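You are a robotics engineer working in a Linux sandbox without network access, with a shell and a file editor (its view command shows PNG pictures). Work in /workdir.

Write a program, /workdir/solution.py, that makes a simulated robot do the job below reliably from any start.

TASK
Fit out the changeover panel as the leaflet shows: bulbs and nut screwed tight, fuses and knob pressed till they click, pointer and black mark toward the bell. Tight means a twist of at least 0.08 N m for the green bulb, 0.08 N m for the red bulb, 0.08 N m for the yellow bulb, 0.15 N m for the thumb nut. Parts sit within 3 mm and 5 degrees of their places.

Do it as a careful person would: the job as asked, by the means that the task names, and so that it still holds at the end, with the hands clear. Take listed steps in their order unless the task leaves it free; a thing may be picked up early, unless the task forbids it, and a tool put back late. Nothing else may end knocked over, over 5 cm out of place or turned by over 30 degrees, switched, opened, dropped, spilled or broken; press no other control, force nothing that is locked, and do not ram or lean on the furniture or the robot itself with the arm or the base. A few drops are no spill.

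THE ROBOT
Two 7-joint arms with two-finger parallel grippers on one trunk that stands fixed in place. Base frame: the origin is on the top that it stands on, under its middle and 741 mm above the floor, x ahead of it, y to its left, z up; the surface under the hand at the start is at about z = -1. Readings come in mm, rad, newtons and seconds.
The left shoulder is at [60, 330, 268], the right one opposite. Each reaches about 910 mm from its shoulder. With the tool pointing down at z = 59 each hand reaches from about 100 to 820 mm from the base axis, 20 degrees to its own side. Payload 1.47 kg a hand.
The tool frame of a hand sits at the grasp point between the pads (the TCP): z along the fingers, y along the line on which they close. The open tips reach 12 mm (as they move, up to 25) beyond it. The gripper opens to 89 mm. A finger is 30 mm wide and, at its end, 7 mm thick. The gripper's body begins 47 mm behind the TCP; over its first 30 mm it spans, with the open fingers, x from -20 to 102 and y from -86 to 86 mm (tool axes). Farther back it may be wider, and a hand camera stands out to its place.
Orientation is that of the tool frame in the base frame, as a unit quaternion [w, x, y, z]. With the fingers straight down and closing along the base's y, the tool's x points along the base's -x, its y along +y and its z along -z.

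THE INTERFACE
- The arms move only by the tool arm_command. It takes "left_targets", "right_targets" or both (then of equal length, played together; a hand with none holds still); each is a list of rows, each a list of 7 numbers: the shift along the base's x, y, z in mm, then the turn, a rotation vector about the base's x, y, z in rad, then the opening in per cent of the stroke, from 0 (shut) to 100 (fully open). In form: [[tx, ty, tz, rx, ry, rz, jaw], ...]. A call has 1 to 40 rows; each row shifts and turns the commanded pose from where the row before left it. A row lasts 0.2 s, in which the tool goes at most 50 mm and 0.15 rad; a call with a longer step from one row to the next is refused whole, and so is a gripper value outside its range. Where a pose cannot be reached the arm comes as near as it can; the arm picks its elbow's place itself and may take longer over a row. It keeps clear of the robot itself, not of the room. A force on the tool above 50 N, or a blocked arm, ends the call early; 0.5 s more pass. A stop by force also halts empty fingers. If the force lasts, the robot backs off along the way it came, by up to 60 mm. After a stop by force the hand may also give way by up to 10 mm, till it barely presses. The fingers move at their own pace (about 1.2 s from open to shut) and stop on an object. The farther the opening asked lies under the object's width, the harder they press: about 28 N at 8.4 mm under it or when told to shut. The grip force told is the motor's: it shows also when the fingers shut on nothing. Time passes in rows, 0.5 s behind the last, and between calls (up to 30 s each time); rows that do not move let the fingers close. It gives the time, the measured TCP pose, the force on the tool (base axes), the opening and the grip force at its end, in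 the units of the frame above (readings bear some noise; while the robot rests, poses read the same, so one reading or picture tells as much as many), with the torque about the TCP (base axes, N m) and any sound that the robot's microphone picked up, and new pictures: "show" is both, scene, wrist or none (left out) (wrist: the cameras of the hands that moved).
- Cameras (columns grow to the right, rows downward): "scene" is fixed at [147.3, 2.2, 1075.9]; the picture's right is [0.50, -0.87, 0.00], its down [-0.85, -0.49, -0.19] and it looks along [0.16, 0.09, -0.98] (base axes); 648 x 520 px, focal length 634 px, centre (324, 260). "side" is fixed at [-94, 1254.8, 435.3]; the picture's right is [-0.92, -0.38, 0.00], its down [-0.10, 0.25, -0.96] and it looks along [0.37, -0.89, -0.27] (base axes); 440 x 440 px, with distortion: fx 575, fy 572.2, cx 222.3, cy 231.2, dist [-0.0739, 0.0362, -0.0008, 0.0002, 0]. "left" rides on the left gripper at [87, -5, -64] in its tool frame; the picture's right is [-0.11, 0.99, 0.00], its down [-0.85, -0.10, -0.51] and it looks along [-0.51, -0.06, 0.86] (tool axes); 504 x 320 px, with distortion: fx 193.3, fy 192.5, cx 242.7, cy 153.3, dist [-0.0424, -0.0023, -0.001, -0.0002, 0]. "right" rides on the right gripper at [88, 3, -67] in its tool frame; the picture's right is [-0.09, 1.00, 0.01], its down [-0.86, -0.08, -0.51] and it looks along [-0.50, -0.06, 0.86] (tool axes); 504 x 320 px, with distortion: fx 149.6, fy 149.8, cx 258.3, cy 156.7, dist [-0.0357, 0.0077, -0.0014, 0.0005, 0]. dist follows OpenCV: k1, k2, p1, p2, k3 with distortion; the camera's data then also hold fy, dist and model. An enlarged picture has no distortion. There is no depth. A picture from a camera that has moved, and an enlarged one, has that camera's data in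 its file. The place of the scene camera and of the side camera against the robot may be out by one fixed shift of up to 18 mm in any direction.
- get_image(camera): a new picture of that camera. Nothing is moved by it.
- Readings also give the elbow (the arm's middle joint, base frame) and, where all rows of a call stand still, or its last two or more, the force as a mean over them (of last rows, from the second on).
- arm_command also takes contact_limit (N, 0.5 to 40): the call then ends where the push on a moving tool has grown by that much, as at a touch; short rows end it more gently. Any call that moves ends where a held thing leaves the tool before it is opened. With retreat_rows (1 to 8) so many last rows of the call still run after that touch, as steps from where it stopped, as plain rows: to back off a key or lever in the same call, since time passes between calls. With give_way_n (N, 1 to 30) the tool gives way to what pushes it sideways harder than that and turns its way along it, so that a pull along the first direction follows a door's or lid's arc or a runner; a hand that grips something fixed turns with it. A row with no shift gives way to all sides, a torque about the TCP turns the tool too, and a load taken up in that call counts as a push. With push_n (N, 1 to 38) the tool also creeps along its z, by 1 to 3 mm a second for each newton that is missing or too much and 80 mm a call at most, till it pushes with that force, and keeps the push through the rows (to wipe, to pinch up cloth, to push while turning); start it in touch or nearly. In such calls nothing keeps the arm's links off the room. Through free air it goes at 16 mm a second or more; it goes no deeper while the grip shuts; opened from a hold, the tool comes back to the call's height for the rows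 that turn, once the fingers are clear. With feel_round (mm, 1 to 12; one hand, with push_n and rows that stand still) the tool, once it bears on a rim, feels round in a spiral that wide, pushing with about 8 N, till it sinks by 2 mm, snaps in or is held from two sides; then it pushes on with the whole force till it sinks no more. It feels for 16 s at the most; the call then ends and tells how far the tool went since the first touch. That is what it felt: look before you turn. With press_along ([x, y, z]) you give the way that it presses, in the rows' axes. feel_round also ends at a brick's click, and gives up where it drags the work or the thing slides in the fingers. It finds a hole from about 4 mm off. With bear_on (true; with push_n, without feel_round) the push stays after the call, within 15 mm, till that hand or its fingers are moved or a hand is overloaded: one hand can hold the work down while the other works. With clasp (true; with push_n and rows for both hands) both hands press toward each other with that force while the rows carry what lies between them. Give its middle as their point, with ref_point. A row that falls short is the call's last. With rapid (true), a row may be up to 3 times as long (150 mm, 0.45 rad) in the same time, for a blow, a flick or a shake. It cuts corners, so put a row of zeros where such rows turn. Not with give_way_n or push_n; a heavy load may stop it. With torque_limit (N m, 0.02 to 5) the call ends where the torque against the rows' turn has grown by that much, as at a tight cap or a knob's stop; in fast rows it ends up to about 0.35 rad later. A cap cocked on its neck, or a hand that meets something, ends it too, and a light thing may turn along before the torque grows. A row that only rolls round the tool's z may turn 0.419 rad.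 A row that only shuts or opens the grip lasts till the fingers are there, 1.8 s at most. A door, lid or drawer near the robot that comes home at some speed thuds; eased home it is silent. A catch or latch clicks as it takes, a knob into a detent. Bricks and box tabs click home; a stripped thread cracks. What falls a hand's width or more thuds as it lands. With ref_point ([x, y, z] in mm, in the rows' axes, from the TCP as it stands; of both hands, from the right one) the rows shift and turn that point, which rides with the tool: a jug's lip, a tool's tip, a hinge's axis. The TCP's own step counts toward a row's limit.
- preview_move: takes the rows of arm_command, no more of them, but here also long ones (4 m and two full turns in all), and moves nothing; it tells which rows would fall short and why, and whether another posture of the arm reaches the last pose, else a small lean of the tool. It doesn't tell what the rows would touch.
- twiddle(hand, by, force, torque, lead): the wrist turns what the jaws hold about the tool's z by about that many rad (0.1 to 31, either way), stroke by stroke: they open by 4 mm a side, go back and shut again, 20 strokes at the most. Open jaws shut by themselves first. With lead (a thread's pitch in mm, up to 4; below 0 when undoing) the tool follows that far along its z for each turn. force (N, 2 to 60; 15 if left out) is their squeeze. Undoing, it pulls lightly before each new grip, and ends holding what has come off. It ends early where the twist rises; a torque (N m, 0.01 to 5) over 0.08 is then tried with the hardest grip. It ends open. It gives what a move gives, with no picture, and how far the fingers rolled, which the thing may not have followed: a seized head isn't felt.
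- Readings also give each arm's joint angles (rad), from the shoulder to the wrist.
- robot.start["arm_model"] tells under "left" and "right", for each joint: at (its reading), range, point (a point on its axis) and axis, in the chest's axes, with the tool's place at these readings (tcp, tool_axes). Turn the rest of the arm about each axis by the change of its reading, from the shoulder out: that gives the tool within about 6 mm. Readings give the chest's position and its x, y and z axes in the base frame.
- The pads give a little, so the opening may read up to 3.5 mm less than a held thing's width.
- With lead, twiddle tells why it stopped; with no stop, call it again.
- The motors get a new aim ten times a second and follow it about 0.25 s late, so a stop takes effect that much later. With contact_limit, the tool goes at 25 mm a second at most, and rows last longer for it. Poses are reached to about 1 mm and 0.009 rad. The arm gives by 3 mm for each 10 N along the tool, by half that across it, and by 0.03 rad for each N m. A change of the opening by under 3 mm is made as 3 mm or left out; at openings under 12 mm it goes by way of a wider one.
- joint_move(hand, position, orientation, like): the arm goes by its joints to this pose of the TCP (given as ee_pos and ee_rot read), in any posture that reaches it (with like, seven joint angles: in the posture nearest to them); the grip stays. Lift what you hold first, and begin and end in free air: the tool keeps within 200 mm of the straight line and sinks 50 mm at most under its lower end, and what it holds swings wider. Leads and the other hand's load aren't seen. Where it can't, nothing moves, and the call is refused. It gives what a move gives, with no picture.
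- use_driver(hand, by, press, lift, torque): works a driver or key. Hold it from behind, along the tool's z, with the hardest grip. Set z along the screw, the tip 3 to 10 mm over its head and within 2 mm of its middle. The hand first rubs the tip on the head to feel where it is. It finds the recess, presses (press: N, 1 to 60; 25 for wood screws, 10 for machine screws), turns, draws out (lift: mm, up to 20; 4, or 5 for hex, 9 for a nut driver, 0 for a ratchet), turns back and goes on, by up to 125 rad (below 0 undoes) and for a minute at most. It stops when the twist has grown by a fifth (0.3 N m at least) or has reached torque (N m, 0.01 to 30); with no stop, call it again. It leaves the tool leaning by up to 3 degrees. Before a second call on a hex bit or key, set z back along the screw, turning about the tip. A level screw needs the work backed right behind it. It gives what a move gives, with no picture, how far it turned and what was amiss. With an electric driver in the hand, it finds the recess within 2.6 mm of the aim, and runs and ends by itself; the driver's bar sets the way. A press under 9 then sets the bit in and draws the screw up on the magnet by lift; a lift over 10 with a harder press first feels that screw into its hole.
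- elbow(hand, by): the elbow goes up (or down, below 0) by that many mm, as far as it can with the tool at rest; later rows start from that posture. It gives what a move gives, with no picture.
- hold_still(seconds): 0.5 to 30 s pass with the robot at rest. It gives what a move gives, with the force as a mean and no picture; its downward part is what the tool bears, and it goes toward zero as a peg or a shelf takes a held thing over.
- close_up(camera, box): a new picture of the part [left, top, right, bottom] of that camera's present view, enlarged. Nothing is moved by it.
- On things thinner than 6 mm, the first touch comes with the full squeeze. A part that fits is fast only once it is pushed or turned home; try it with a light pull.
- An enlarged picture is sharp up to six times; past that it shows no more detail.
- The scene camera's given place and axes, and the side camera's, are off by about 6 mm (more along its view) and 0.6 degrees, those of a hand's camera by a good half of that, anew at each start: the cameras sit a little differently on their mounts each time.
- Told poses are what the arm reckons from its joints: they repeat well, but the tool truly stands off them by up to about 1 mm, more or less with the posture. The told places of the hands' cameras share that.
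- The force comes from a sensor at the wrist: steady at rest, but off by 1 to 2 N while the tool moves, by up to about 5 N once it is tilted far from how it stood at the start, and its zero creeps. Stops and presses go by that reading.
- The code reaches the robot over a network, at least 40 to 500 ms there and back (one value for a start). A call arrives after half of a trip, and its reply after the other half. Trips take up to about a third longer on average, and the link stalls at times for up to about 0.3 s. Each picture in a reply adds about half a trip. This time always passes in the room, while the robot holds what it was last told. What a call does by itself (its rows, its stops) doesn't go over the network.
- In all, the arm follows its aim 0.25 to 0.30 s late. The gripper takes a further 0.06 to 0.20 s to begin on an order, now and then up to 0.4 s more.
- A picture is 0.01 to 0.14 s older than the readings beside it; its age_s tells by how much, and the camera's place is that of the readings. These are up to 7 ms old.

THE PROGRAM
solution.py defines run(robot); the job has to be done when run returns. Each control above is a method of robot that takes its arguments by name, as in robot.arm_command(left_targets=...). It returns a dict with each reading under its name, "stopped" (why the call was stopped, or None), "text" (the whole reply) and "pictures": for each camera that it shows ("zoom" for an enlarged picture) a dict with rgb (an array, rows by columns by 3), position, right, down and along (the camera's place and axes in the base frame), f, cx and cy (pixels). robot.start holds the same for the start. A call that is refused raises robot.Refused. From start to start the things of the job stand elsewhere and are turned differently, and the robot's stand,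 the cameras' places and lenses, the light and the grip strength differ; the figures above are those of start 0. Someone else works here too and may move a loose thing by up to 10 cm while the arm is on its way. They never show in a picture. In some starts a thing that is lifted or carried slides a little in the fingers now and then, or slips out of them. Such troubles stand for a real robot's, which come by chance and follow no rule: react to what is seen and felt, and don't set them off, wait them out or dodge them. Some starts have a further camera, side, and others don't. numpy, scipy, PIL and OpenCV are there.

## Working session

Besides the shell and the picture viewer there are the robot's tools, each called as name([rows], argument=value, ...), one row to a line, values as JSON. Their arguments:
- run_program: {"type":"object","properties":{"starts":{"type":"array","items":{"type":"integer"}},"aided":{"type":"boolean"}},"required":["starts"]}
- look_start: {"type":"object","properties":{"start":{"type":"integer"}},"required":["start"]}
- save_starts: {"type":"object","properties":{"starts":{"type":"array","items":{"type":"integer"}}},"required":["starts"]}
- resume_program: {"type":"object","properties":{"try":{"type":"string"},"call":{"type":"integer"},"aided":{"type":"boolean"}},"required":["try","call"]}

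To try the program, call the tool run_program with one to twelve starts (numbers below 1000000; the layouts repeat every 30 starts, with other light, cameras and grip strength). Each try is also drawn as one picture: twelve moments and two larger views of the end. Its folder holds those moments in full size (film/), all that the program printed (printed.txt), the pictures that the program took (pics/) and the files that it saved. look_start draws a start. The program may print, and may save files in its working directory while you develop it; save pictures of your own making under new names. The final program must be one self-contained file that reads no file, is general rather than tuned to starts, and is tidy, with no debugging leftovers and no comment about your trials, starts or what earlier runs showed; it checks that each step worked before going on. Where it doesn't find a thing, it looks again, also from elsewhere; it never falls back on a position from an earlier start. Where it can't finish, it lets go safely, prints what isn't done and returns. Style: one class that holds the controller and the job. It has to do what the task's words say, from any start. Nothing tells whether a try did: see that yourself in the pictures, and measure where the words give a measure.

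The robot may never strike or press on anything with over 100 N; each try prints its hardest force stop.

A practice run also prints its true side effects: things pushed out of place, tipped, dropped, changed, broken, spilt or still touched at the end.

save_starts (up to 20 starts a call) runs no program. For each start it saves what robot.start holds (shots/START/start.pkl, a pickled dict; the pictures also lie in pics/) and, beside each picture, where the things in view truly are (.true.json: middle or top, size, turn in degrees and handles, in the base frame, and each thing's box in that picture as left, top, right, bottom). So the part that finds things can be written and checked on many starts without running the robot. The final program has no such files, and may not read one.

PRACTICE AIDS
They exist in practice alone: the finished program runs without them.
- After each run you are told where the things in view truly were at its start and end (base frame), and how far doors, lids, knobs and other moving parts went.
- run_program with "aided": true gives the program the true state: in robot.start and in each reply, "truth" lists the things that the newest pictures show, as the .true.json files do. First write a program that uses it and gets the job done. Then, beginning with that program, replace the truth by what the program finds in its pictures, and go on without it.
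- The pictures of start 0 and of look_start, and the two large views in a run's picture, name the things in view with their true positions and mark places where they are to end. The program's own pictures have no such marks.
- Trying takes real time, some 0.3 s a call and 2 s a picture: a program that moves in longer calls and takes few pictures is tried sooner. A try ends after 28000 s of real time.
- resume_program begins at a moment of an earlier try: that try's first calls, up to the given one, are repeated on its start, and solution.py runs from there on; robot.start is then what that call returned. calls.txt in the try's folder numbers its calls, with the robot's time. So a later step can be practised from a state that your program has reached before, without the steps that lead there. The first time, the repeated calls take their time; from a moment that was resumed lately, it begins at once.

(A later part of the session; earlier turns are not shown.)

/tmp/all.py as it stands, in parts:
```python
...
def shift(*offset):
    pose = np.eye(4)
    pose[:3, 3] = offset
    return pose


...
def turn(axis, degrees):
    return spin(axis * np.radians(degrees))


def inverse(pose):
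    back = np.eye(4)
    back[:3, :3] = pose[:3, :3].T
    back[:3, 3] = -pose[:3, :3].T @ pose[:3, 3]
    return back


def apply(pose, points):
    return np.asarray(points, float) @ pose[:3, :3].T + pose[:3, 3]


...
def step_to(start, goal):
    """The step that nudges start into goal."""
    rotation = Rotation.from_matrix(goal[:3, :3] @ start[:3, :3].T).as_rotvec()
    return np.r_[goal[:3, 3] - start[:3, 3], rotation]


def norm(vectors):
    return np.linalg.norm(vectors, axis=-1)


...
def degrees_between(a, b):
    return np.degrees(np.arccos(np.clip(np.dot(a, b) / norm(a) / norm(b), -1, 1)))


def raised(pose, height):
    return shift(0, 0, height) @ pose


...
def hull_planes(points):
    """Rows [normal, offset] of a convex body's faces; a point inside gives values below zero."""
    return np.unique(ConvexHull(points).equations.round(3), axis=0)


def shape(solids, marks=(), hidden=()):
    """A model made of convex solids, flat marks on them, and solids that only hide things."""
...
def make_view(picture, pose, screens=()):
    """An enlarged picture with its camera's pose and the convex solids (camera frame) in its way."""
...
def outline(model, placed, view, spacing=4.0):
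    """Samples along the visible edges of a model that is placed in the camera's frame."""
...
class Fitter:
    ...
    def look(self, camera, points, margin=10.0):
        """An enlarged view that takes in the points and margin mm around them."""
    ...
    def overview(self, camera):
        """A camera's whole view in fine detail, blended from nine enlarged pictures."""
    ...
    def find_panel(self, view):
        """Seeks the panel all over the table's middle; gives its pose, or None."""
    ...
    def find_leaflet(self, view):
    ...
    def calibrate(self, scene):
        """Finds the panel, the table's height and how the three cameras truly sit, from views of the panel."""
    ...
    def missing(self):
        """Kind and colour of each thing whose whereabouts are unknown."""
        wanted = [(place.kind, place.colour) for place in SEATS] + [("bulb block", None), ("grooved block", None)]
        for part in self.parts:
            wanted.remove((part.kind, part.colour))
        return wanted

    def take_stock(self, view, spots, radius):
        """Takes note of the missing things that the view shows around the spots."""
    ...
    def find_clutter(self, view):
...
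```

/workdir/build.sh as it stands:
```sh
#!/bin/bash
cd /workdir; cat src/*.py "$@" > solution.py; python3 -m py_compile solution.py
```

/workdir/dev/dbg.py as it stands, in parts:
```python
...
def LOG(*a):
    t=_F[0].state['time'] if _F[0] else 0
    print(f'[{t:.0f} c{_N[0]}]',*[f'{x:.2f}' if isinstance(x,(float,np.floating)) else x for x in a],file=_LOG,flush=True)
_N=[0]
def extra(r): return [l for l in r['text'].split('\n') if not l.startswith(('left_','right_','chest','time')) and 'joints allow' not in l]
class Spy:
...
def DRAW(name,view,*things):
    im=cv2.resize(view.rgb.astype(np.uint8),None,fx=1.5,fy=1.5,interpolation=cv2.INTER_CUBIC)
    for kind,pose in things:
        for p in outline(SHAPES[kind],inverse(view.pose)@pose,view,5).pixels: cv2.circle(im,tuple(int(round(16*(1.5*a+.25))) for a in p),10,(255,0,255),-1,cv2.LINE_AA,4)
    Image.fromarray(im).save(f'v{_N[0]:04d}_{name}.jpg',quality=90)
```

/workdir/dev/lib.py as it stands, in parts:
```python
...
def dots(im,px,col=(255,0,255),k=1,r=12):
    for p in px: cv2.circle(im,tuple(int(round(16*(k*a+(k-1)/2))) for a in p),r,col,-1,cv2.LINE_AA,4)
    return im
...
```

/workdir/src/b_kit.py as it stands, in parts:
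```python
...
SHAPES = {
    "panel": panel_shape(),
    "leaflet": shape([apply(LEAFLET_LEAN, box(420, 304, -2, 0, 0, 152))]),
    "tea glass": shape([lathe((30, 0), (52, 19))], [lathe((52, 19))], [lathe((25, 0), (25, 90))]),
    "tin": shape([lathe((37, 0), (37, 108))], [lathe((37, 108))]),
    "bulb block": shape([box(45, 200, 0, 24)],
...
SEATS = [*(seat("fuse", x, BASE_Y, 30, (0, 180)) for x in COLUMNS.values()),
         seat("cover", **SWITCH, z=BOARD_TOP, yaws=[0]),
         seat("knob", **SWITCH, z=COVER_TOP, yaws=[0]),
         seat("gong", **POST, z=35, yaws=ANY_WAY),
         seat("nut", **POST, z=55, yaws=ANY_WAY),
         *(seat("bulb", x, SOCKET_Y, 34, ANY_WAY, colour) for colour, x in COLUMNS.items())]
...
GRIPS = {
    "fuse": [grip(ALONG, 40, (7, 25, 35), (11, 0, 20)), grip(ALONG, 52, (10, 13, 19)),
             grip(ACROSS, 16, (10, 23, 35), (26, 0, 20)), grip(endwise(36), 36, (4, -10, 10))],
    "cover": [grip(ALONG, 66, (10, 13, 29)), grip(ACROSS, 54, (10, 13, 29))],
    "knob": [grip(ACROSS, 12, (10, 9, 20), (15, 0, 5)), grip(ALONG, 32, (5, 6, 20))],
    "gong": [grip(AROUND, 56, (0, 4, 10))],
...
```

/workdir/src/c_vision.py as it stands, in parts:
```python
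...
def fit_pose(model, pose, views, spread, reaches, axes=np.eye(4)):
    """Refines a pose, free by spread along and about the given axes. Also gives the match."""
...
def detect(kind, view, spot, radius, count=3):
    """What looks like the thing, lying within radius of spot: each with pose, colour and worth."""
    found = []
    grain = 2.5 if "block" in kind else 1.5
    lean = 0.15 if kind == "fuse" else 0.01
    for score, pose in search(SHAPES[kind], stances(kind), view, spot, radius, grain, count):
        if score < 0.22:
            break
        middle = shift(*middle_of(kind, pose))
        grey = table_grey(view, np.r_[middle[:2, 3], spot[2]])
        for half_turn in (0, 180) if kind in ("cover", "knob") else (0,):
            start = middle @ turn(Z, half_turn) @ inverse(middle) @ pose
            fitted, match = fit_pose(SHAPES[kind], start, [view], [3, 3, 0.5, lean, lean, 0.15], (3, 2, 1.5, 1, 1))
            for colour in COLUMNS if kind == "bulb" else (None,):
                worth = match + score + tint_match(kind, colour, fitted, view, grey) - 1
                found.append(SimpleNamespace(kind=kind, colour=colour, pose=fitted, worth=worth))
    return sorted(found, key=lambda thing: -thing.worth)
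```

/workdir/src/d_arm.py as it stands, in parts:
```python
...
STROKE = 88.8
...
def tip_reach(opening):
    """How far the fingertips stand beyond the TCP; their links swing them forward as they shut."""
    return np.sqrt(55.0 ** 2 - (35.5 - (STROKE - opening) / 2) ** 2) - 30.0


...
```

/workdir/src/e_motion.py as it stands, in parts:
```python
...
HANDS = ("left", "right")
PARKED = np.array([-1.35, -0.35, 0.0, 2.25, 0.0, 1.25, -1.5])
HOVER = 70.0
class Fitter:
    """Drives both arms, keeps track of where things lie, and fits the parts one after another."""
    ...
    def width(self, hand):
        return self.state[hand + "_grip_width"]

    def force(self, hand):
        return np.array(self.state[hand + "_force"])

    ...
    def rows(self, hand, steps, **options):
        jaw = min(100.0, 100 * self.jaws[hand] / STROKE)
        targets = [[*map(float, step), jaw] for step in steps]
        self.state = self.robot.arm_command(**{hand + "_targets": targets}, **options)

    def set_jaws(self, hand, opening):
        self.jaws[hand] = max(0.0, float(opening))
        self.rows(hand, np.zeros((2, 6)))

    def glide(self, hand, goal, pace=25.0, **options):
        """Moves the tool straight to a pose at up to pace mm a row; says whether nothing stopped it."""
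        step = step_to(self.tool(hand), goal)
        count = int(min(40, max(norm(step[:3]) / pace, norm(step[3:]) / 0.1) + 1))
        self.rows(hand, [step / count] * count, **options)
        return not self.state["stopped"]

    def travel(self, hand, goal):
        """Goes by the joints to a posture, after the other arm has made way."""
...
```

```bash
cd /workdir && python3 - <<'E'
s=open('src/e_motion.py').read()
s=s.replace('''        self.rows(hand, [step / count] * count, **options)
        return not self.state["stopped"]
''','''        self.rows(hand, [step / count] * count + [0 * step], **options)
        return not self.state["stopped"]

    def trim(self, hand, goal, point):
        """Takes out what is left of a move's error at a point of the tool frame."""
        for _ in range(3):
            miss = apply(goal, point) - apply(self.tool(hand), point)
            if norm(miss * [1, 1, 0.5]) < 0.2:
                break
            self.rows(hand, [np.r_[miss, 0, 0, 0], np.zeros(6)])

    def hover(self, hand, pose):
        """Brings the tool over a pose, in a posture from which it can go straight down to it."""
        postures, costs = self.postures(hand, pose[None], STROKE, HOVER)
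        if costs[0] == np.inf:
            raise RuntimeError("the " + hand + " arm does not reach there")
        self.travel(hand, postures[0])
''').replace('min(40, max(norm(step[:3])','min(39, max(norm(step[:3])')
open('src/e_motion.py','w').write(s)
E
cat > src/h_work.py <<'E'
    # ------------------------------------------------------------ picking up

    def view_of(self, hand, kind, pose):
        return self.look(hand, apply(pose, SHAPES[kind].points))

    def refit(self, hand, part):
        """Looks whether a loose part still lies where it was, and refines its pose."""
        view = self.view_of(hand, part.kind, part.pose)
        lean = 0.1 if part.kind == "fuse" else 0.01
        pose, match = fit_pose(SHAPES[part.kind], part.pose, [view], [3, 3, 0.3, lean, lean, 0.1], (4, 3, 2, 1.5, 1, 0.7))
        LOG("refit", part.kind, match, step_to(part.pose, pose) * [1, 1, 1, 57, 57, 57])
        DRAW("refit", view, (part.kind, pose))
        if match > 0.5:
            part.pose = pose
        return match > 0.5

    def pick(self, part, plan):
        hand, tips = plan.hand, tip_reach(plan.width) * Z
        self.hover(hand, part.pose @ plan.hold)
        self.set_jaws(hand, plan.opening)
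        if not self.refit(hand, part):
            return False
        self.glide(hand, part.pose @ plan.hold, contact_limit=6)
        self.refit(hand, part)
        self.trim(hand, part.pose @ plan.hold, tips)
        self.set_jaws(hand, plan.width - 9)
        LOG("gripped", self.width(hand), plan.width, self.state[hand + "_finger_force"], self.force(hand))
        part.in_hand = inverse(self.tool(hand)) @ part.pose
        LOG("in hand vs plan", step_to(inverse(plan.hold), part.in_hand) * [1, 1, 1, 57, 57, 57])
        self.held[hand] = part
        self.glide(hand, raised(self.tool(hand), HOVER))
        self.check_hold(hand)
        return True

    def check_hold(self, hand):
        part, tool = self.held[hand], self.tool(hand)
        view = self.view_of(hand, part.kind, tool @ part.in_hand)
        pose, match = fit_pose(SHAPES[part.kind], tool @ part.in_hand, [view], [2, 1, 2, 0.02, 0.1, 0.02],
                               (3, 2, 1.5, 1, 0.7, 0.5), tool)
        LOG("hold", part.kind, match, step_to(part.in_hand, inverse(tool) @ pose) * [1, 1, 1, 57, 57, 57], self.width(hand))
        DRAW("hold", view, (part.kind, pose))
        part.in_hand = inverse(tool) @ pose

    def sight_panel(self, hand, spot):
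        view = self.look(hand, spot, 70)
        things = [(part.kind, self.tool(hand) @ part.in_hand if part is self.held[hand] else part.pose)
                  for part in self.parts if part.seat or part is self.held[hand]]
        view.screens += [hull_planes(apply(inverse(view.pose) @ pose, solid))
                         for kind, pose in things for solid in SHAPES[kind].solids]
        pose, match = fit_pose(SHAPES["panel"], self.fixtures["panel"], [view], [2, 2, 1, 0.003, 0.003, 0.01],
                               (3, 2, 1.5, 1, 0.7, 0.5))
        LOG("panel", match, apply(pose @ inverse(self.fixtures["panel"]), spot) - spot, step_to(self.fixtures["panel"], pose)[3:] * 57)
        DRAW("panel", view, ("panel", pose))
        return pose

E
sed -i 's/colour=colour, pose=fitted, worth=worth))/colour=colour, pose=fitted, worth=worth, seat=None))/' src/c_vision.py
cat >> dev/dbg.py <<'E'
def SAVE(f):
    pickle.dump({k:v for k,v in vars(f).items() if k not in('robot','state')},open(f'st{_N[0]}.pkl','wb')); LOG('SAVED',_N[0])
def LOAD(robot,fn):
    f=Fitter.__new__(Fitter); vars(f).update(pickle.load(open(fn,'rb'))); f.robot=Spy(robot); f.state=robot.start; _F[0]=f; _N[0]=int(re.findall(r'st(\d+)\.pkl',fn)[0]); return f
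E
cat > dev/e3.py <<'E'
ENTRY={'fuse':12,'cover':26,'knob':13,'gong':14,'nut':10,'bulb':15}
def present(f,pl):
    goals=f.fixtures['panel']@pl.poses
    opts=[(f.plan(p,goals),p) for p in f.parts if (p.kind,p.colour)==(pl.kind,pl.colour) and not p.seat]
    plan,part=min([o for o in opts if o[0]],key=lambda o:o[0].cost); h=plan.hand
    LOG('PLAN',pl.name,h,plan.cost,plan.width,degrees_between((part.pose@plan.hold)[:3,2],-Z))
    f.pick(part,plan)
    f.hover(h,goals[plan.goal]@plan.hold)
    f.glide(h,raised(goals[plan.goal]@inverse(part.in_hand),ENTRY[pl.kind]+8))
    f.check_hold(h); goal=f.sight_panel(h,goals[0][:3,3])@pl.poses[plan.goal]
    above=raised(goal@inverse(part.in_hand),ENTRY[pl.kind]+3)
    f.glide(h,above); f.trim(h,above,part.in_hand[:3,3])
    return h,part,plan,goal
def where(f,h,part,goal,tag): LOG(tag,step_to(np.eye(4),inverse(goal)@f.tool(h)@part.in_hand)*[1,1,1,57,57,57],f.force(h))
def run(robot):
    f=Fitter(Spy(robot)); _F[0]=f; t0=time.time()
    for h in HANDS: f.travel(h,PARKED)
    v=f.overview('scene'); f.fixtures['panel']=f.find_panel(v); f.find_leaflet(v)
    f.calibrate(v); f.find_leaflet(v); f.find_clutter(v)
    f.take_stock(v,[np.array([x,y]) for x in (150,480) for y in (-540,-180,180,540)],190)
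    LOG(f.missing()); SAVE(f)
    GRIPS['knob']=GRIPS['knob'][:1]
    for pl in SEATS[:8]:
        h,part,plan,goal=present(f,pl); where(f,h,part,goal,'above')
        f.cur=(h,part,plan,goal); SAVE(f)
        f.glide(h,raised(f.tool(h),-ENTRY[pl.kind]-6),3,contact_limit=4); where(f,h,part,goal,'touch')
        f.check_hold(h); where(f,h,part,goal,'seen')
        if pl.kind in('fuse','knob'):
            f.rows(h,np.zeros((15,6)),push_n=36,press_along=[0,0,-1]); where(f,h,part,goal,'pressed')
            f.check_hold(h); where(f,h,part,goal,'seen')
        if pl.kind=='nut':
            f.state=f.robot.twiddle(hand=h,by=31,torque=0.22,lead=2); where(f,h,part,goal,'twiddled')
        part.pose=f.tool(h)@part.in_hand; part.seat=pl
        f.set_jaws(h,plan.width+10); f.held[h]=None
        f.glide(h,raised(f.tool(h),60)); f.refit(h,part)
    SAVE(f); LOG(time.time()-t0)
E
./build.sh dev/dbg.py dev/e3.py
```

```text
(no output)
```

run_program(starts=[0])

```text
start 0: the program crashed; ended at 208 s after 133 calls; force stops 0; side effects: none; picture: runs/007_start0/film.png
truly, at the start (base frame, mm): changeover panel middle [299.0, 65.0, 32.0], turned -85.0 degrees; switch cover middle [336.0, -282.0, 14.0], turned -85.0 degrees; bell gong middle [373.0, -163.0, 9.0], turned -20.0 degrees; green bulb middle [171.0, 485.0, 13.0], turned 104.0 degrees; red bulb middle [458.0, 123.0, 13.0], turned 81.0 degrees; yellow bulb middle [470.0, 228.0, 13.0], turned -108.0 degrees; porcelain fuse middle [287.0, 487.0, 10.0], turned -21.0 degrees; porcelain fuse middle [455.0, 320.0, 10.0], turned -84.0 degrees; porcelain fuse middle [485.0, 424.0, 10.0], turned 40.0 degrees; pointer knob middle [160.0, -250.0, 10.0], turned 38.0 degrees; thumb nut middle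 [434.0, -318.0, 6.0], turned -46.0 degrees; bulb block middle [275.0, 310.0, 11.0], turned -82.0 degrees; grooved block middle [242.0, 382.0, 9.0], turned -82.0 degrees; leaflet middle [624.0, 162.0, 132.0], turned -87.0 degrees; istikan tea glass middle [571.0, 607.0, 44.0], turned -29.0 degrees
truly, at the end (base frame, mm): changeover panel middle [299.0, 65.0, 32.0], turned -85.0 degrees; switch cover middle [258.0, -47.0, 36.0], turned -85.0 degrees; bell gong middle [373.0, -163.0, 9.0], turned -20.0 degrees; green bulb middle [171.0, 485.0, 13.0], turned 104.0 degrees; red bulb middle [458.0, 123.0, 13.0], turned 81.0 degrees; yellow bulb middle [470.0, 228.0, 13.0], turned -108.0 degrees; porcelain fuse middle [244.0, 118.0, 47.0], turned -85.0 degrees; porcelain fuse middle [250.0, 51.0, 47.0], turned -85.0 degrees; porcelain fuse middle [238.0, 185.0, 47.0], turned -85.0 degrees; pointer knob middle [160.0, -250.0, 10.0], turned 38.0 degrees; thumb nut middle [434.0, -318.0, 6.0], turned -46.0 degrees; bulb block middle [275.0, 310.0, 11.0], turned -82.0 degrees; leaflet middle [624.0, 162.0, 132.0], turned -87.0 degrees; grooved block middle [242.0, 382.0, 9.0], turned -82.0 degrees
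Traceback (most recent call last):
  File "solution.py", line 1188, in run
    h,part,plan,goal=present(f,pl); where(f,h,part,goal,'above')
                     ~~~~~~~^^^^^^
  File "solution.py", line 1169, in present
    plan,part=min([o for o in opts if o[0]],key=lambda o:o[0].cost); h=plan.hand
              ~~~^^^^^^^^^^^^^^^^^^^^^^^^^^^^^^^^^^^^^^^^^^^^^^^^^^
ValueError: min() iterable argument is empty
```

```bash
cd /workdir && tail -n +22 runs/007_start0/log.txt | cut -c1-420
```

```text
[45 c28] tea glass (np.float32(1.618115), array([569.31, 606.04,  -1.07]))
[45 c28] tin (np.float32(0.62284136), array([523.51, 559.21,  -0.95]))
[45 c28] found bulb yellow 1.69 [469.13 227.07  13.15]
[45 c28] found gong None 1.65 [ 372.81 -162.58    8.91]
[45 c28] found bulb block None 1.64 [275.01 309.49  10.92]
[45 c28] found nut None 1.61 [ 434.42 -318.13    6.02]
[45 c28] found bulb red 1.58 [457.21 123.44  13.17]
[45 c28] found fuse None 1.55 [286.28 487.02   9.99]
[45 c28] found fuse None 1.48 [483.99 424.33  10.03]
[45 c28] found fuse None 1.43 [454.47 320.07  10.02]
[45 c28] found cover None 1.41 [ 336.99 -281.69   13.92]
[45 c28] found grooved block None 1.31 [241.09 381.74   8.33]
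[45 c28] found bulb green 1.14 [171.51 485.06  13.14]
[45 c28] [('knob', None)]
[45 c28] SAVED 28
[45 c28] PLAN fuse left 2.25 40 29.50
[73 c32] refit fuse 0.66 [ 1.37  0.38 -2.19  4.41 -4.62 -0.03]
[73 c33]    > arm_command left {'contact_limit': 6} [504.7, 441.1, 32.8] F [-0.1, -0.7, 0.1] T [0.11, -0.05, -0.04] w 58.00 0.10 []
[77 c34] refit fuse 0.73 [-0.39 -0.56  2.35 -4.62  5.44 -0.19]
[82 c38] gripped 40.00 40 23.10 [ 0.  -0.5  0.2]
[82 c38] in hand vs plan [-0.8  -0.07 -3.39  0.04 -7.25  0.13]
[84 c40] hold fuse 0.96 [ 0.3  -0.09  0.3  -0.23  1.95 -0.33] 40.00
[90 c44] hold fuse 0.90 [ 2.31 -0.6  -1.28 -0.2   1.17 -0.12] 40.00
[90 c45] panel 0.96 [-0.33  0.12 -0.53] [ 0.12  0.   -0.07]
[92 c47] above [ 0.02  0.   14.98  0.29  0.12 -0.29] [ 1.1  0.  -0.1]
[92 c47] SAVED 47
[92 c48]    > arm_command left {'contact_limit': 4} [239.8, 165.7, 83.0] F [0.9, -0.1, -0.2] T [0.04, 0.06, 0.16] w 40.00 22.60 ["stopped in row 3 (left hand): the force on the tool changed by as much as was asked; the commanded pose now lies on the row's line, as far along as the tool got"]
[94 c48] touch [-0.07  0.01 13.48  0.29  0.12 -0.29] [ 0.9 -0.1 -0.2]
[94 c49] hold fuse 0.90 [ 0.21 -0.04 -0.27  0.02 -0.03 -0.02] 40.00
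[94 c49] seen [ 0.08 -0.03 13.79  0.3   0.09 -0.27] [ 0.9 -0.1 -0.2]
[94 c50]    > arm_command left {'push_n': 36} [239.8, 164.2, 72.4] F [-1.0, -0.3, 33.4] T [0.62, -0.01, 0.25] w 40.00 22.50 ['heard: snap']
[97 c50] pressed [ 0.67 -0.29  3.65  0.32  1.41  0.14] [-1.  -0.3 33.4]
[97 c51] hold fuse 0.91 [-0.02  0.1   0.53 -0.03  0.7   0.03] 40.00
[97 c51] seen [ 0.19 -0.19  3.41  0.3   2.11  0.1 ] [-1.  -0.3 33.4]
[100 c54] refit fuse 0.49 [ 2.42 -1.13  0.09 -5.46 -3.71 -0.6 ]
[100 c54] PLAN fuse left 2.58 40 35.34
[107 c57] refit fuse 0.72 [ 1.78  0.03 -1.51 -1.65 -3.94 -0.38]
[107 c58]    > arm_command left {'contact_limit': 6} [313.4, 477.0, 31.2] F [0.1, -0.3, -0.2] T [0.05, 0.01, -0.03] w 58.00 0.00 []
[111 c59] refit fuse 0.87 [-1.39  0.09  1.19  1.34  4.13  0.82]
[116 c63] gripped 40.00 40 27.20 [ 0.3 -0.6  0.2]
[116 c63] in hand vs plan [-1.29  0.11 -2.86 -0.47 -4.59 -0.69]
[118 c65] hold fuse 0.96 [-0.48  0.28  0.87 -0.17  1.01 -0.18] 40.00
[124 c68] hold fuse 0.96 [ 0.76 -0.17 -0.85  0.19 -0.33  0.26] 40.00
[124 c69] panel 0.92 [-0.08 -0.09 -0.49] [-0.04  0.04 -0.04]
[129 c73] above [ 0.11  0.39 15.21  0.02  0.25 -0.22] [ 0.8 -0.1  0. ]
[129 c73] SAVED 73
[129 c74]    > arm_command left {'contact_limit': 4} [245.9, 98.5, 83.0] F [1.0, -0.3, -0.8] T [-0.02, 0.09, 0.16] w 40.00 27.30 ["stopped in row 4 (left hand): the force on the tool changed by as much as was asked; the commanded pose now lies on the row's line, as far along as the tool got"]
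[130 c74] touch [-0.11  0.22  9.51  0.02  0.25 -0.22] [ 1.  -0.3 -0.8]
[130 c75] hold fuse 0.96 [ 0.03 -0.12 -0.06  0.16 -0.03  0.19] 40.00
[130 c75] seen [-0.07  0.09  9.56 -0.23  0.22 -0.18] [ 1.  -0.3 -0.8]
[130 c76]    > arm_command left {'push_n': 36} [245.7, 97.9, 73.8] F [-8.0, 2.6, 37.7] T [0.55, -0.09, 0.23] w 40.00 27.60 ['heard: snap']
[134 c76] pressed [-0.3   0.15  0.72  0.39  1.25  0.33] [-8.   2.6 37.7]
[134 c77] hold fuse 0.88 [ 3.95 -1.39 -2.83  0.13  0.95  0.28] 40.00
[134 c77] seen [ 0.2  -1.23  5.55  0.08  2.19  0.29] [-8.   2.6 37.7]
[137 c80] refit fuse 0.63 [ 0.33 -2.54  0.23 -9.9  -0.25  0.14]
[137 c80] PLAN fuse left 2.77 40 29.22
[145 c84] refit fuse 0.82 [ 1.12 -0.66  0.01 -0.05 -0.34 -0.22]
[145 c85]    > arm_command left {'contact_limit': 6} [457.5, 292.0, 29.3] F [0.6, 0.1, 0.1] T [-0.01, 0.09, 0.05] w 58.00 0.00 []
[149 c86] refit fuse 0.84 [-0.2   0.39 -0.26  0.91  0.05 -0.03]
[154 c90] gripped 40.00 40 22.20 [ 0.8  0.  -0.2]
[154 c90] in hand vs plan [-0.08 -0.69 -0.12  0.13 -1.19 -0.27]
[155 c92] hold fuse 0.95 [-0.72  0.76 -0.34 -0.2   0.56 -0.26] 40.00
[162 c96] hold fuse 0.97 [ 1.36 -0.01  2.   -0.    3.32  0.17] 40.00
[162 c97] panel 0.90 [-0.26 -0.15 -0.25] [-0.04  0.06  0.03]
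[167 c101] above [-0.12 -0.05 15.31  0.11  0.32  0.03] [ 1.1  0.  -0.3]
[167 c101] SAVED 101
[167 c102]    > arm_command left {'contact_limit': 4} [251.6, 32.7, 83.0] F [1.2, -0.4, -3.3] T [-0.09, 0.04, 0.13] w 40.00 22.60 ["stopped in row 5 (left hand): the force on the tool changed by as much as was asked; the commanded pose now lies on the row's line, as far along as the tool got"]
[168 c102] touch [-0.07  0.25  6.99  0.07  0.28 -0.05] [ 1.2 -0.4 -3.3]
[168 c103] hold fuse 0.94 [0.08 0.01 0.17 0.   0.3  0.05] 40.00
[168 c103] seen [-0.26  0.26  6.97  0.02  0.58 -0.08] [ 1.2 -0.4 -3.3]
[168 c104]    > arm_command left {'push_n': 36} [251.7, 31.8, 74.3] F [-4.8, 5.5, 35.5] T [0.59, 0.11, 0.23] w 40.00 22.80 ['heard: snap']
[172 c104] pressed [-0.04  0.42 -1.45  0.25  1.4   0.1 ] [-4.8  5.5 35.5]
[172 c105] hold fuse 0.80 [ 9.06 -1.74 -6.49 -0.29  0.98 -0.1 ] 40.00
[172 c105] seen [ 0.74 -1.31  9.66  0.49  2.38 -0.1 ] [-4.8  5.5 35.5]
[175 c108] refit fuse 0.48 [-0.15 -2.16  0.28 -9.49 -0.21  0.01]
[175 c108] PLAN cover left 0.49 66 0.17
[184 c112] refit cover 0.96 [-0.54 -0.62 -0.14  0.02  0.05 -0.08]
[184 c113]    > arm_command left {'contact_limit': 6} [336.3, -281.6, 26.7] F [0.1, -0.2, -0.4] T [0.02, 0.02, 0.0] w 84.00 0.00 []
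[187 c114] refit cover 0.91 [-0.33  0.25 -0.09  0.16 -0.02 -0.02]
[192 c118] gripped 65.90 66 22.40 [0.  0.3 1.1]
[192 c118] in hand vs plan [-0.07 -0.25  0.67  0.1  -0.21  0.2 ]
[194 c120] hold cover 0.85 [-0.58  0.31  0.06 -0.03 -0.1  -0.29] 65.90
[197 c123] hold cover 0.87 [-0.06  0.04  0.07 -0.09  0.01 -0.07] 65.90
[197 c124] panel 0.86 [-0.37  0.32  0.04] [ 0.07  0.14 -0.15]
[201 c128] above [ 0.17 -0.9  28.7   0.11  0.05  0.2 ] [ 0.1 -0.1 -0.3]
[201 c128] SAVED 128
[201 c129]    > arm_command left {'contact_limit': 4} [258.2, -47.9, 49.9] F [0.2, -0.3, 0.6] T [0.06, -0.01, -0.01] w 65.90 22.30 ["stopped in row 12 (left hand): the force on the tool changed by as much as was asked; the commanded pose now lies on the row's line, as far along as the tool got"]
[204 c129] touch [ 0.43 -0.52 -0.4  -0.22 -0.09  0.2 ] [ 0.2 -0.3  0.6]
[204 c130] hold cover 0.81 [ 0.02 -0.08 -0.14  0.15 -0.01  0.03] 65.90
[204 c130] seen [ 0.45 -0.43 -0.26 -0.07 -0.08  0.17] [ 0.2 -0.3  0.6]
[208 c133] refit cover 0.93 [ 0.66 -0.25 -0.35 -0.09 -0.28 -0.02]
```

```bash
cd /workdir && cat > dev/mont.py <<'E'
import sys,glob,cv2,numpy as np
from PIL import Image
run=glob.glob(f'/workdir/runs/{sys.argv[1]}*')[0]; cols=int(sys.argv[2]); ims=[]
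W=1512//cols
for n in sys.argv[3:]:
    for fn in sorted(glob.glob(f'{run}/v{int(n):04d}_*') if n.isdigit() else glob.glob(f'{run}/{n}')):
        im=np.array(Image.open(fn).convert('RGB')); k=min(W/im.shape[1],(W*320//504)/im.shape[0]); im=cv2.resize(im,None,fx=k,fy=k,interpolation=cv2.INTER_AREA)
        c=np.zeros((W*320//504+1,W+1,3),np.uint8); c[:im.shape[0],:im.shape[1]]=im
        cv2.putText(c,fn.split('/')[-1],(4,16),0,0.5,(255,255,0),1); ims.append(c)
while len(ims)%cols: ims.append(np.zeros_like(ims[0]))
Image.fromarray(np.vstack([np.hstack(ims[i:i+cols]) for i in range(0,len(ims),cols)])).save('/tmp/a.png')
E
python3 dev/mont.py 007 2 32 34 40 44 51 54
```

```text
(no output)
```

View /tmp/a.png

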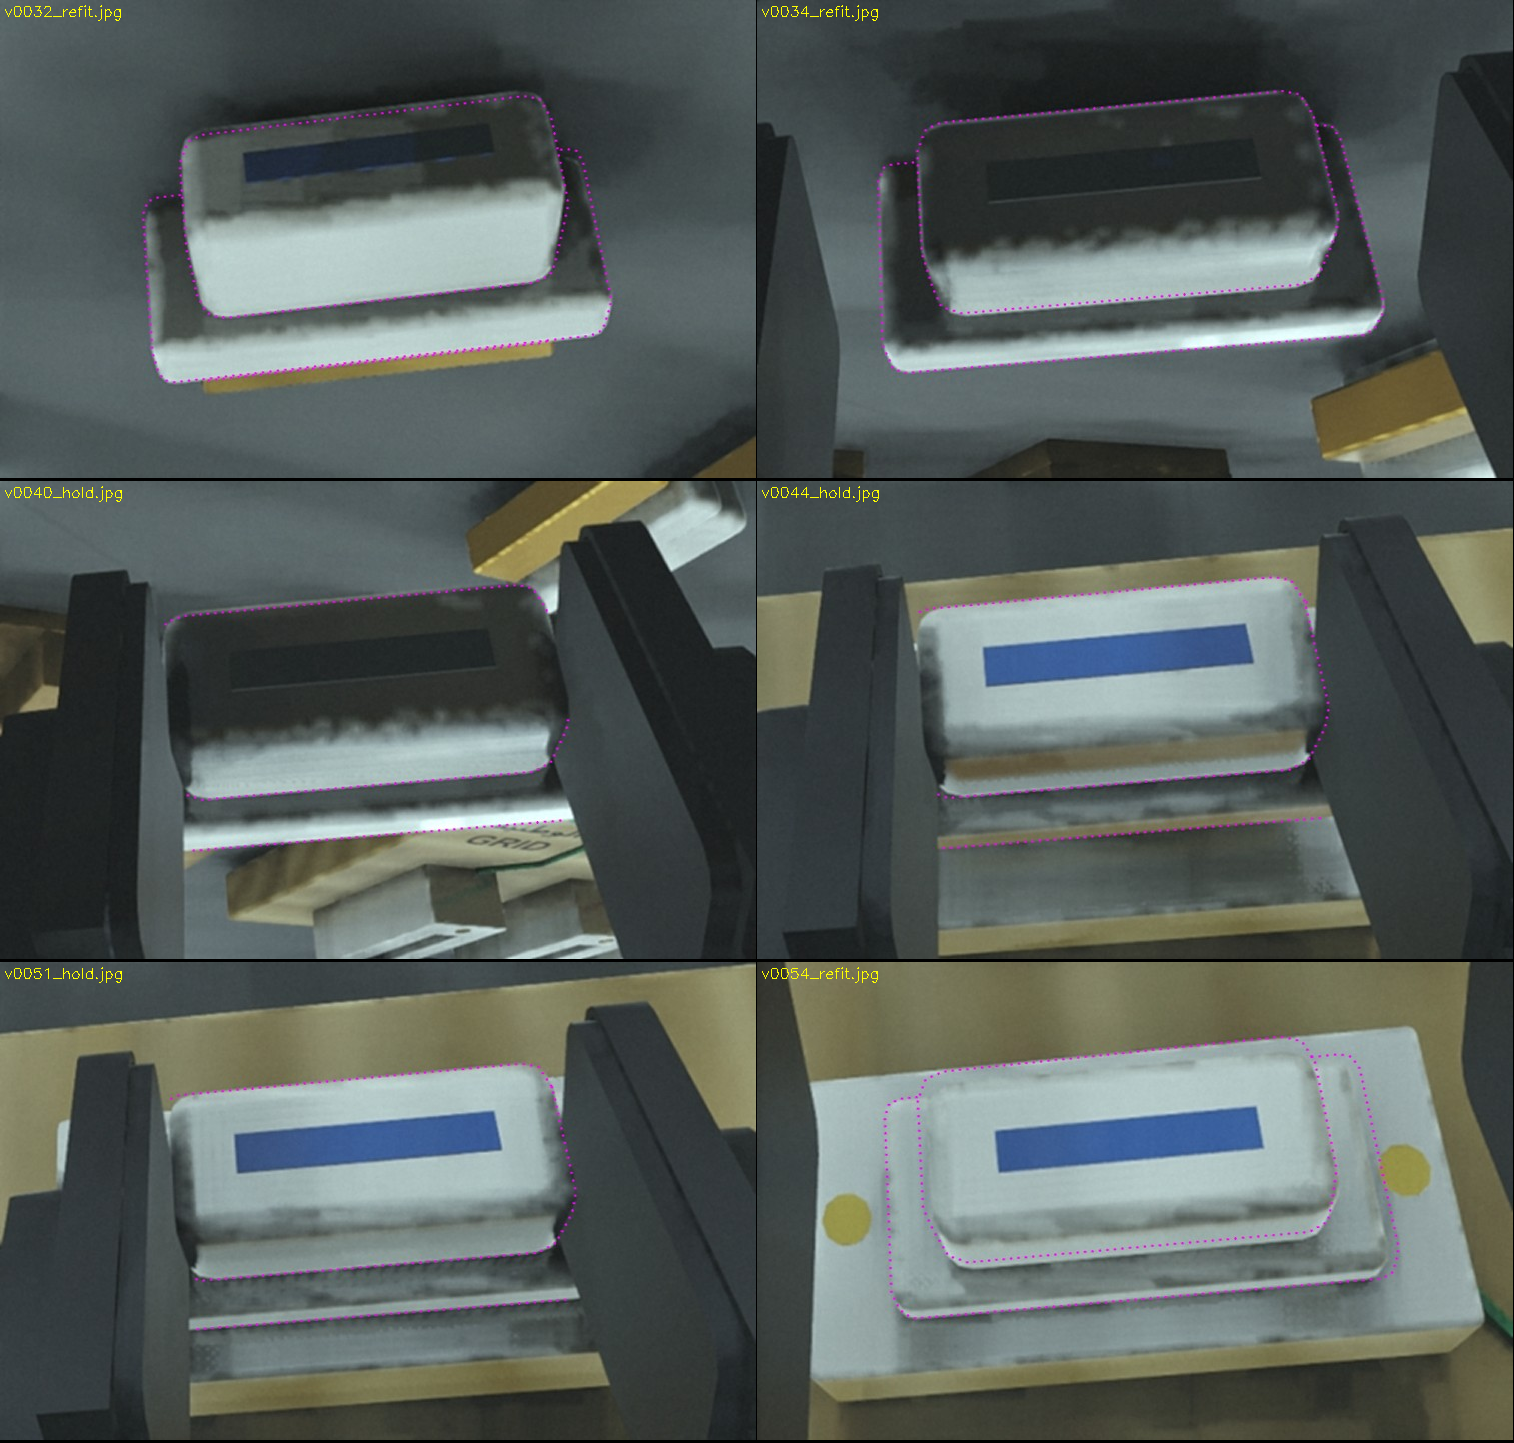

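```bash
cd /workdir && cat runs/007_start0/calls.txt | sed -n '125,133p' | cut -c1-150; ls runs/007_start0/pics | tail -30 | tr '\n' ' '; cat runs/007_start0/pics/$(ls runs/007_start0/pics | grep json | tail -1); python3 - <<'E'
s=open('/workdir/dev/dbg.py').read()
s=s.replace("    Image.fromarray(im).save(f'v{_N[0]:04d}_{name}.jpg',quality=90)","    Image.fromarray(im).save(f'v{_N[0]:04d}_{name}.jpg',quality=85)\n    if KEEP: pickle.dump((view.rgb.astype(np.uint8),view.pose,view.f,view.centre,view.screens,things),open(f'w{_N[0]:04d}_{name}.pkl','wb'))")
s=s.replace("_N=[0]\n","_N=[0]; KEEP=True\n")
open('/workdir/dev/dbg.py','w').write(s)
s=open('/workdir/dev/lib.py').read()
s+='''def wview(fn):
    rgb,pose,f,c,sc,th=pickle.load(open(fn,'rb')); v=make_view(dict(rgb=rgb,f=f,cx=c[0]+.5,cy=c[1]+.5),pose); v.screens=sc; return v,th
def drawn(v,*things,k=1.5):
    im=cv2.resize(v.rgb.astype(np.uint8),None,fx=k,fy=k,interpolation=cv2.INTER_CUBIC)
    for kind,pose in things: dots(im,outline(SHAPES[kind] if isinstance(kind,str) else kind,inverse(v.pose)@pose,v,5).pixels,k=k,r=10)
    return im
'''
open('/workdir/dev/lib.py','w').write(s)
s=open('/workdir/dev/e3.py').read()
s=s[:s.index('def run')]+'''def finish(f,pl):
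        h,part,plan,goal=f.cur
        f.glide(h,raised(f.tool(h),-ENTRY[pl.kind]-6),3,contact_limit=4); where(f,h,part,goal,'touch')
        f.check_hold(h); where(f,h,part,goal,'seen')
        if pl.kind in('fuse','knob'):
            f.rows(h,np.zeros((15,6)),push_n=36,press_along=[0,0,-1]); where(f,h,part,goal,'pressed')
            f.check_hold(h); where(f,h,part,goal,'seen')
        if pl.kind=='nut':
            SAVE(f)
            f.state=f.robot.twiddle(hand=h,by=31,torque=0.22,lead=2); where(f,h,part,goal,'twiddled')
        part.pose=f.tool(h)@part.in_hand; part.seat=pl
        f.set_jaws(h,plan.width+10); f.held[h]=None
        f.glide(h,raised(f.tool(h),60)); f.refit(h,part); LOG('final',step_to(np.eye(4),inverse(goal)@part.pose)*[1,1,1,57,57,57])
def run(robot):
    f=LOAD(robot,'/workdir/runs/007_start0/st128.pkl')
    finish(f,SEATS[3])
    f.parts.append(SimpleNamespace(kind='knob',colour=None,seat=None,pose=shift(160,-250,f.table)@turn(Z,38)))
    for pl in SEATS[4:8]:
        f.cur=h,part,plan,goal=present(f,pl); where(f,h,part,goal,'above'); SAVE(f)
        finish(f,pl)
    SAVE(f)
'''
open('/workdir/dev/e4.py','w').write(s)
E
./build.sh dev/dbg.py dev/e4.py; df -h /workdir | tail -1; du -sh runs/007_start0
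```

```text
125 198.3 s arm_command
126 199.4 s arm_command
127 200.4 s arm_command
128 201.4 s arm_command
129 204.5 s arm_command
130 204.6 s close_up
131 206.1 s arm_command
132 207.5 s arm_command
133 207.6 s close_up
103_zoom.json 103_zoom.png 105_zoom.json 105_zoom.png 112_zoom.json 112_zoom.png 117_zoom.json 117_zoom.png 118_zoom.json 118_zoom.png 124_zoom.json 124_zoom.png 127_zoom.json 127_zoom.png 130_zoom.json 130_zoom.png 135_zoom.json 135_zoom.png 137_zoom.json 137_zoom.png 144_zoom.json 144_zoom.png 147_zoom.json 147_zoom.png 148_zoom.json 148_zoom.png 155_zoom.json 155_zoom.png 158_zoom.json 158_zoom.png {"position": [271.8, -134.1, 173.7], "right": [-0.9998, 0.0226, 0.0081], "down": [0.0235, 0.8606, 0.5086], "along": [0.0044, 0.5086, -0.861], "f": 580.6, "cx": 190.7, "cy": 153.8, "age_s": 0.087}/dev/vda        252G  1.6G   80G   2% /
29M	runs/007_start0
```

resume_program(try="007_start0", call=128)

```text
start 0: the program ran to its end; ended at 410 s after 109 calls; force stops 0; side effects: none; picture: runs/008_start0/film.png
truly, at the start (base frame, mm): changeover panel middle [299.0, 65.0, 32.0], turned -85.0 degrees; switch cover middle [336.0, -282.0, 14.0], turned -85.0 degrees; bell gong middle [373.0, -163.0, 9.0], turned -20.0 degrees; green bulb middle [171.0, 485.0, 13.0], turned 104.0 degrees; red bulb middle [458.0, 123.0, 13.0], turned 81.0 degrees; yellow bulb middle [470.0, 228.0, 13.0], turned -108.0 degrees; porcelain fuse middle [287.0, 487.0, 10.0], turned -21.0 degrees; porcelain fuse middle [455.0, 320.0, 10.0], turned -84.0 degrees; porcelain fuse middle [485.0, 424.0, 10.0], turned 40.0 degrees; pointer knob middle [160.0, -250.0, 10.0], turned 38.0 degrees; thumb nut middle [434.0, -318.0, 6.0], turned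 -46.0 degrees; bulb block middle [275.0, 310.0, 11.0], turned -82.0 degrees; grooved block middle [242.0, 382.0, 9.0], turned -82.0 degrees; leaflet middle [624.0, 162.0, 132.0], turned -87.0 degrees; istikan tea glass middle [571.0, 607.0, 44.0], turned -29.0 degrees
truly, at the end (base frame, mm): changeover panel middle [299.0, 65.0, 32.0], turned -85.0 degrees; switch cover middle [259.0, -47.0, 36.0], turned -85.0 degrees; bell gong middle [372.0, -36.0, 44.0], turned -29.0 degrees; green bulb middle [357.0, 196.0, 70.0], turned 51.0 degrees; red bulb middle [458.0, 123.0, 13.0], turned 81.0 degrees; yellow bulb middle [470.0, 228.0, 13.0], turned -108.0 degrees; porcelain fuse middle [244.0, 118.0, 47.0], turned -84.0 degrees; porcelain fuse middle [250.0, 51.0, 47.0], turned -85.0 degrees; porcelain fuse middle [238.0, 185.0, 47.0], turned -85.0 degrees; pointer knob middle [260.0, -47.0, 64.0], turned -87.0 degrees; thumb nut middle [372.0, -37.0, 64.0], turned 36.0 degrees; bulb block middle [275.0, 310.0, 11.0], turned -82.0 degrees; grooved block middle [242.0, 382.0, 9.0], turned -82.0 degrees; leaflet middle [624.0, 162.0, 132.0], turned -87.0 degrees
```

```bash
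cd /workdir && sed 's/: the force on the tool changed by as much as was asked; the commanded pose now lies on the row.s line, as far along as the tool got//' runs/008_start0/log.txt | cut -c1-520; python3 - <<'E'
s=open('/workdir/dev/dbg.py').read()
s=s.replace("def extra(r): return [l for","def extra(r): return [re.sub(r': the force on the tool changed by as much as was asked; the commanded pose now lies on the row.s line, as far along as the tool got','',l) for")
open('/workdir/dev/dbg.py','w').write(s)
E
```

```text
[201 c129]    > arm_command left {'contact_limit': 4} [258.1, -48.1, 49.8] F [0.2, -0.3, 0.6] T [0.06, -0.01, -0.01] w 65.90 22.40 ["stopped in row 12 (left hand)"]
[204 c129] touch [ 0.63 -0.63 -0.5  -0.22 -0.09  0.2 ] [ 0.2 -0.3  0.6]
[204 c130] hold cover 0.81 [ 0.03 -0.09 -0.15  0.15 -0.01  0.03] 65.90
[204 c130] seen [ 0.65 -0.55 -0.35 -0.07 -0.09  0.17] [ 0.2 -0.3  0.6]
[208 c133] refit cover 0.94 [ 0.56  0.   -0.37 -0.02 -0.24 -0.01]
[208 c133] final [ 0.69  0.01 -0.72  0.16 -0.13  0.16]
[208 c133] PLAN knob right 1.86 32 30.00
[216 c137] refit knob 0.64 [-0.01  0.09 -0.23  0.01 -0.31  0.98]
[216 c138]    > arm_command right {'contact_limit': 6} [162.7, -247.4, 32.0] F [0.3, 0.5, -0.3] T [-0.05, 0.02, 0.05] w 50.00 0.10 []
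[220 c139] refit knob 0.64 [ 0.08 -0.34  0.05  0.19 -0.38  1.71]
[225 c143] gripped 32.10 32 23.60 [ 0.7  0.5 -0.2]
[225 c143] in hand vs plan [ 1.51 -0.35 -0.02 -0.96  0.48 -1.43]
[227 c145] hold knob 0.80 [-0.82  1.16  0.56  0.2  -0.36 -0.12] 32.10
[231 c148] hold knob 0.81 [-0.1   0.02  0.1  -0.02 -0.23 -0.04] 32.10
[231 c149] panel 0.84 [-0.08  0.04  0.43] [-0.01 -0.06 -0.  ]
[235 c153] above [-0.46  0.35 15.9   0.15  0.3  -0.02] [-1.  -0.3  0.1]
[235 c153] SAVED 153
[235 c154]    > arm_command right {'contact_limit': 4} [259.9, -50.9, 96.0] F [-1.3, -0.2, 0.3] T [0.03, -0.12, -0.05] w 32.10 23.40 ["stopped in row 4 (right hand)"]
[236 c154] touch [-0.97  0.29 10.3   0.15  0.3  -0.02] [-1.3 -0.2  0.3]
[236 c155] hold knob 0.81 [-0.08 -0.02  0.05 -0.01 -0.16 -0.08] 32.10
[236 c155] seen [-1.07  0.31 10.3   0.18  0.46  0.05] [-1.3 -0.2  0.3]
[236 c156]    > arm_command right {'push_n': 36} [260.0, -50.0, 79.5] F [-12.9, -8.3, 36.1] T [-0.03, 0.29, -0.02] w 32.10 23.90 ['heard: snap']
[240 c156] pressed [-2.27  0.41 -6.16  0.1   0.98  0.24] [-12.9  -8.3  36.1]
[240 c157] hold knob 0.09 [ 0.2  -0.21  0.16 -0.12  0.68  0.09] 32.10
[240 c157] seen [-2.17  0.62 -6.4  -0.07  0.31  0.23] [-12.9  -8.3  36.1]
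[240 c158]    > arm_command right {} [260.1, -50.2, 80.8] F [-1.3, -0.3, -0.1] T [0.02, -0.18, -0.08] w 42.40 0.10 ['heard: pop']
[244 c160] refit knob 0.34 [-0.03  4.6  -0.05 -0.    0.12 10.77]
[244 c160] final [-2.17  0.62 -6.4  -0.07  0.31  0.23]
[244 c160] PLAN gong left 0.39 56 0.04
[258 c165] refit gong 0.91 [-0.26 -0.68 -0.04 -0.   -0.08 -0.03]
[258 c166]    > arm_command left {'contact_limit': 6} [372.4, -163.1, 21.8] F [0.2, -0.1, -0.5] T [0.02, 0.03, 0.0] w 73.20 0.00 []
[262 c167] refit gong 0.83 [-0.47  0.26  0.1   0.74  0.49 -0.52]
[267 c171] gripped 55.20 56 20.00 [ 0.  -0.2 -0.2]
[267 c171] in hand vs plan [-0.25  0.05  0.35  0.4  -0.84  0.29]
[268 c173] hold gong 0.68 [-0.29 -0.08  0.04 -0.05 -1.05  0.04] 55.20
[271 c176] hold gong 0.86 [ 0.28  0.12  0.37 -0.46  2.    0.08] 55.20
[271 c177] panel 0.89 [ 0.09 -0.08 -0.46] [ 0.03  0.03 -0.04]
[275 c181] above [ 0.33  0.25 16.4   0.39 -0.14 -0.06] [ 0.3  0.  -0.5]
[275 c181] SAVED 181
[275 c182]    > arm_command left {'contact_limit': 4} [372.2, -36.9, 57.8] F [0.4, -0.3, 0.1] T [0.0, 0.02, 0.0] w 55.20 19.60 ["stopped in row 8 (left hand)"]
[278 c182] touch [-0.3   0.43 -0.1   0.39 -0.14 -0.06] [ 0.4 -0.3  0.1]
[278 c183] hold gong 0.85 [ 0.2  -0.08 -0.23  0.25  0.36  0.1 ] 55.20
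[278 c183] seen [-0.13  0.3   0.13  0.21 -0.53 -0.17] [ 0.4 -0.3  0.1]
[280 c186] refit gong 0.76 [-0.01 -0.11 -0.02 -0.12  0.17  0.71]
[280 c186] final [-0.11  0.19  0.11  0.07 -0.38  0.54]
[280 c186] PLAN nut right 0.80 22.50 0.06
[290 c190] refit nut 0.87 [-0.24 -0.38  0.19 -0.02  0.25  0.67]
[290 c191]    > arm_command right {'contact_limit': 6} [434.5, -319.0, 29.4] F [0.3, -0.4, 0.0] T [0.06, 0.04, 0.01] w 42.40 0.00 []
[294 c192] refit nut 0.88 [-0.09 -0.01  0.22 -0.01 -0.08  1.42]
[299 c196] gripped 22.80 22.50 24.00 [0.1 0.1 0.2]
[299 c196] in hand vs plan [-0.28 -0.31 -0.28 -0.39  0.11 -1.49]
[300 c198] hold nut 0.90 [-0.33  0.23  0.58  0.18 -0.21 -0.  ] 22.80
[305 c201] hold nut 0.90 [-0.11 -0.    0.06  0.04 -0.16 -0.07] 22.80
[305 c202] panel 0.79 [-0.93  0.15  0.58] [-0.3  -0.01 -0.25]
[310 c206] above [-0.15 -0.52 12.57 -0.11 -0.2  -0.3 ] [ 0.4  0.  -0.5]
[310 c206] SAVED 206
[310 c207]    > arm_command right {'contact_limit': 4} [372.5, -37.0, 90.3] F [-0.1, 0.0, 0.5] T [0.0, -0.02, 0.0] w 22.80 23.40 ["stopped in row 5 (right hand)"]
[311 c207] touch [ 0.66 -0.45  5.37 -0.11 -0.2  -0.3 ] [-0.1  0.   0.5]
[311 c208] hold nut 0.88 [ 0.39 -0.06 -0.32  0.4  -0.11  0.01] 22.80
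[311 c208] seen [ 1.04 -0.41  5.69  0.3  -0.1  -0.31] [-0.1  0.   0.5]
[311 c208] SAVED 208
[311 c209]    > twiddle right {'by': 31, 'torque': 0.22, 'lead': 2} [372.1, -36.8, 86.8] F [0.3, -0.4, 0.0] T [0.05, 0.03, 0.01] w 34.00 0.10 ['fingers rolled: 17.628', 'strokes: 7']
[372 c209] twiddled [   1.04   -0.4     2.2     0.14   -0.62 -109.51] [ 0.3 -0.4  0. ]
[375 c212] refit nut 0.83 [-0.19  0.12  0.21  0.27  0.24  0.65]
[375 c212] final [   0.86   -0.26    2.4     0.14   -0.19 -108.85]
[375 c212] PLAN green bulb left 1.52 28 30.00
[385 c216] refit bulb 0.86 [ 0.95  0.66 -0.16 -0.08  0.19 -0.21]
[385 c217]    > arm_command left {'contact_limit': 6} [187.6, 491.4, 29.5] F [0.0, -0.9, -0.1] T [0.12, 0.01, -0.07] w 46.30 0.20 []
[389 c218] refit bulb 0.78 [-0.58 -0.83 -0.28 -0.05  0.12  0.17]
[394 c222] gripped 28.00 28 27.10 [ 0.1 -0.9 -0.2]
[394 c222] in hand vs plan [ 0.13 -0.87 -0.66  0.37 -0.   -0.2 ]
[396 c224] hold bulb 0.69 [-0.45  1.26  0.64 -0.12  0.34 -0.43] 28.00
[401 c227] hold bulb 0.89 [ 0.26 -0.13 -0.12  0.18  0.25  0.  ] 28.00
[401 c228] panel 0.91 [ 0.2  -0.05 -0.8 ] [ 0.05 -0.08  0.03]
[406 c232] above [-0.46  0.38 17.34 -0.06 -0.12  0.05] [-0.4 -1.5 -0.5]
[406 c232] SAVED 232
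[406 c233]    > arm_command left {'contact_limit': 4} [367.2, 207.2, 85.7] F [-0.7, -1.5, 0.4] T [0.08, -0.01, -0.1] w 28.00 27.60 ["stopped in row 6 (left hand)"]
[407 c233] touch [-0.45 -0.01  6.46 -0.02 -0.03  0.02] [-0.7 -1.5  0.4]
[407 c234] hold bulb 0.88 [ 0.07 -0.1   0.04  0.14  0.14  0.07] 28.00
[407 c234] seen [-0.52 -0.11  6.5  -0.15  0.11  0.1 ] [-0.7 -1.5  0.4]
[410 c237] refit bulb 0.91 [-0.06  0.74 -0.07  0.14  0.25  0.57]
[410 c237] final [0.02 0.41 6.43 0.13 0.16 0.68]
[410 c237] SAVED 237
```

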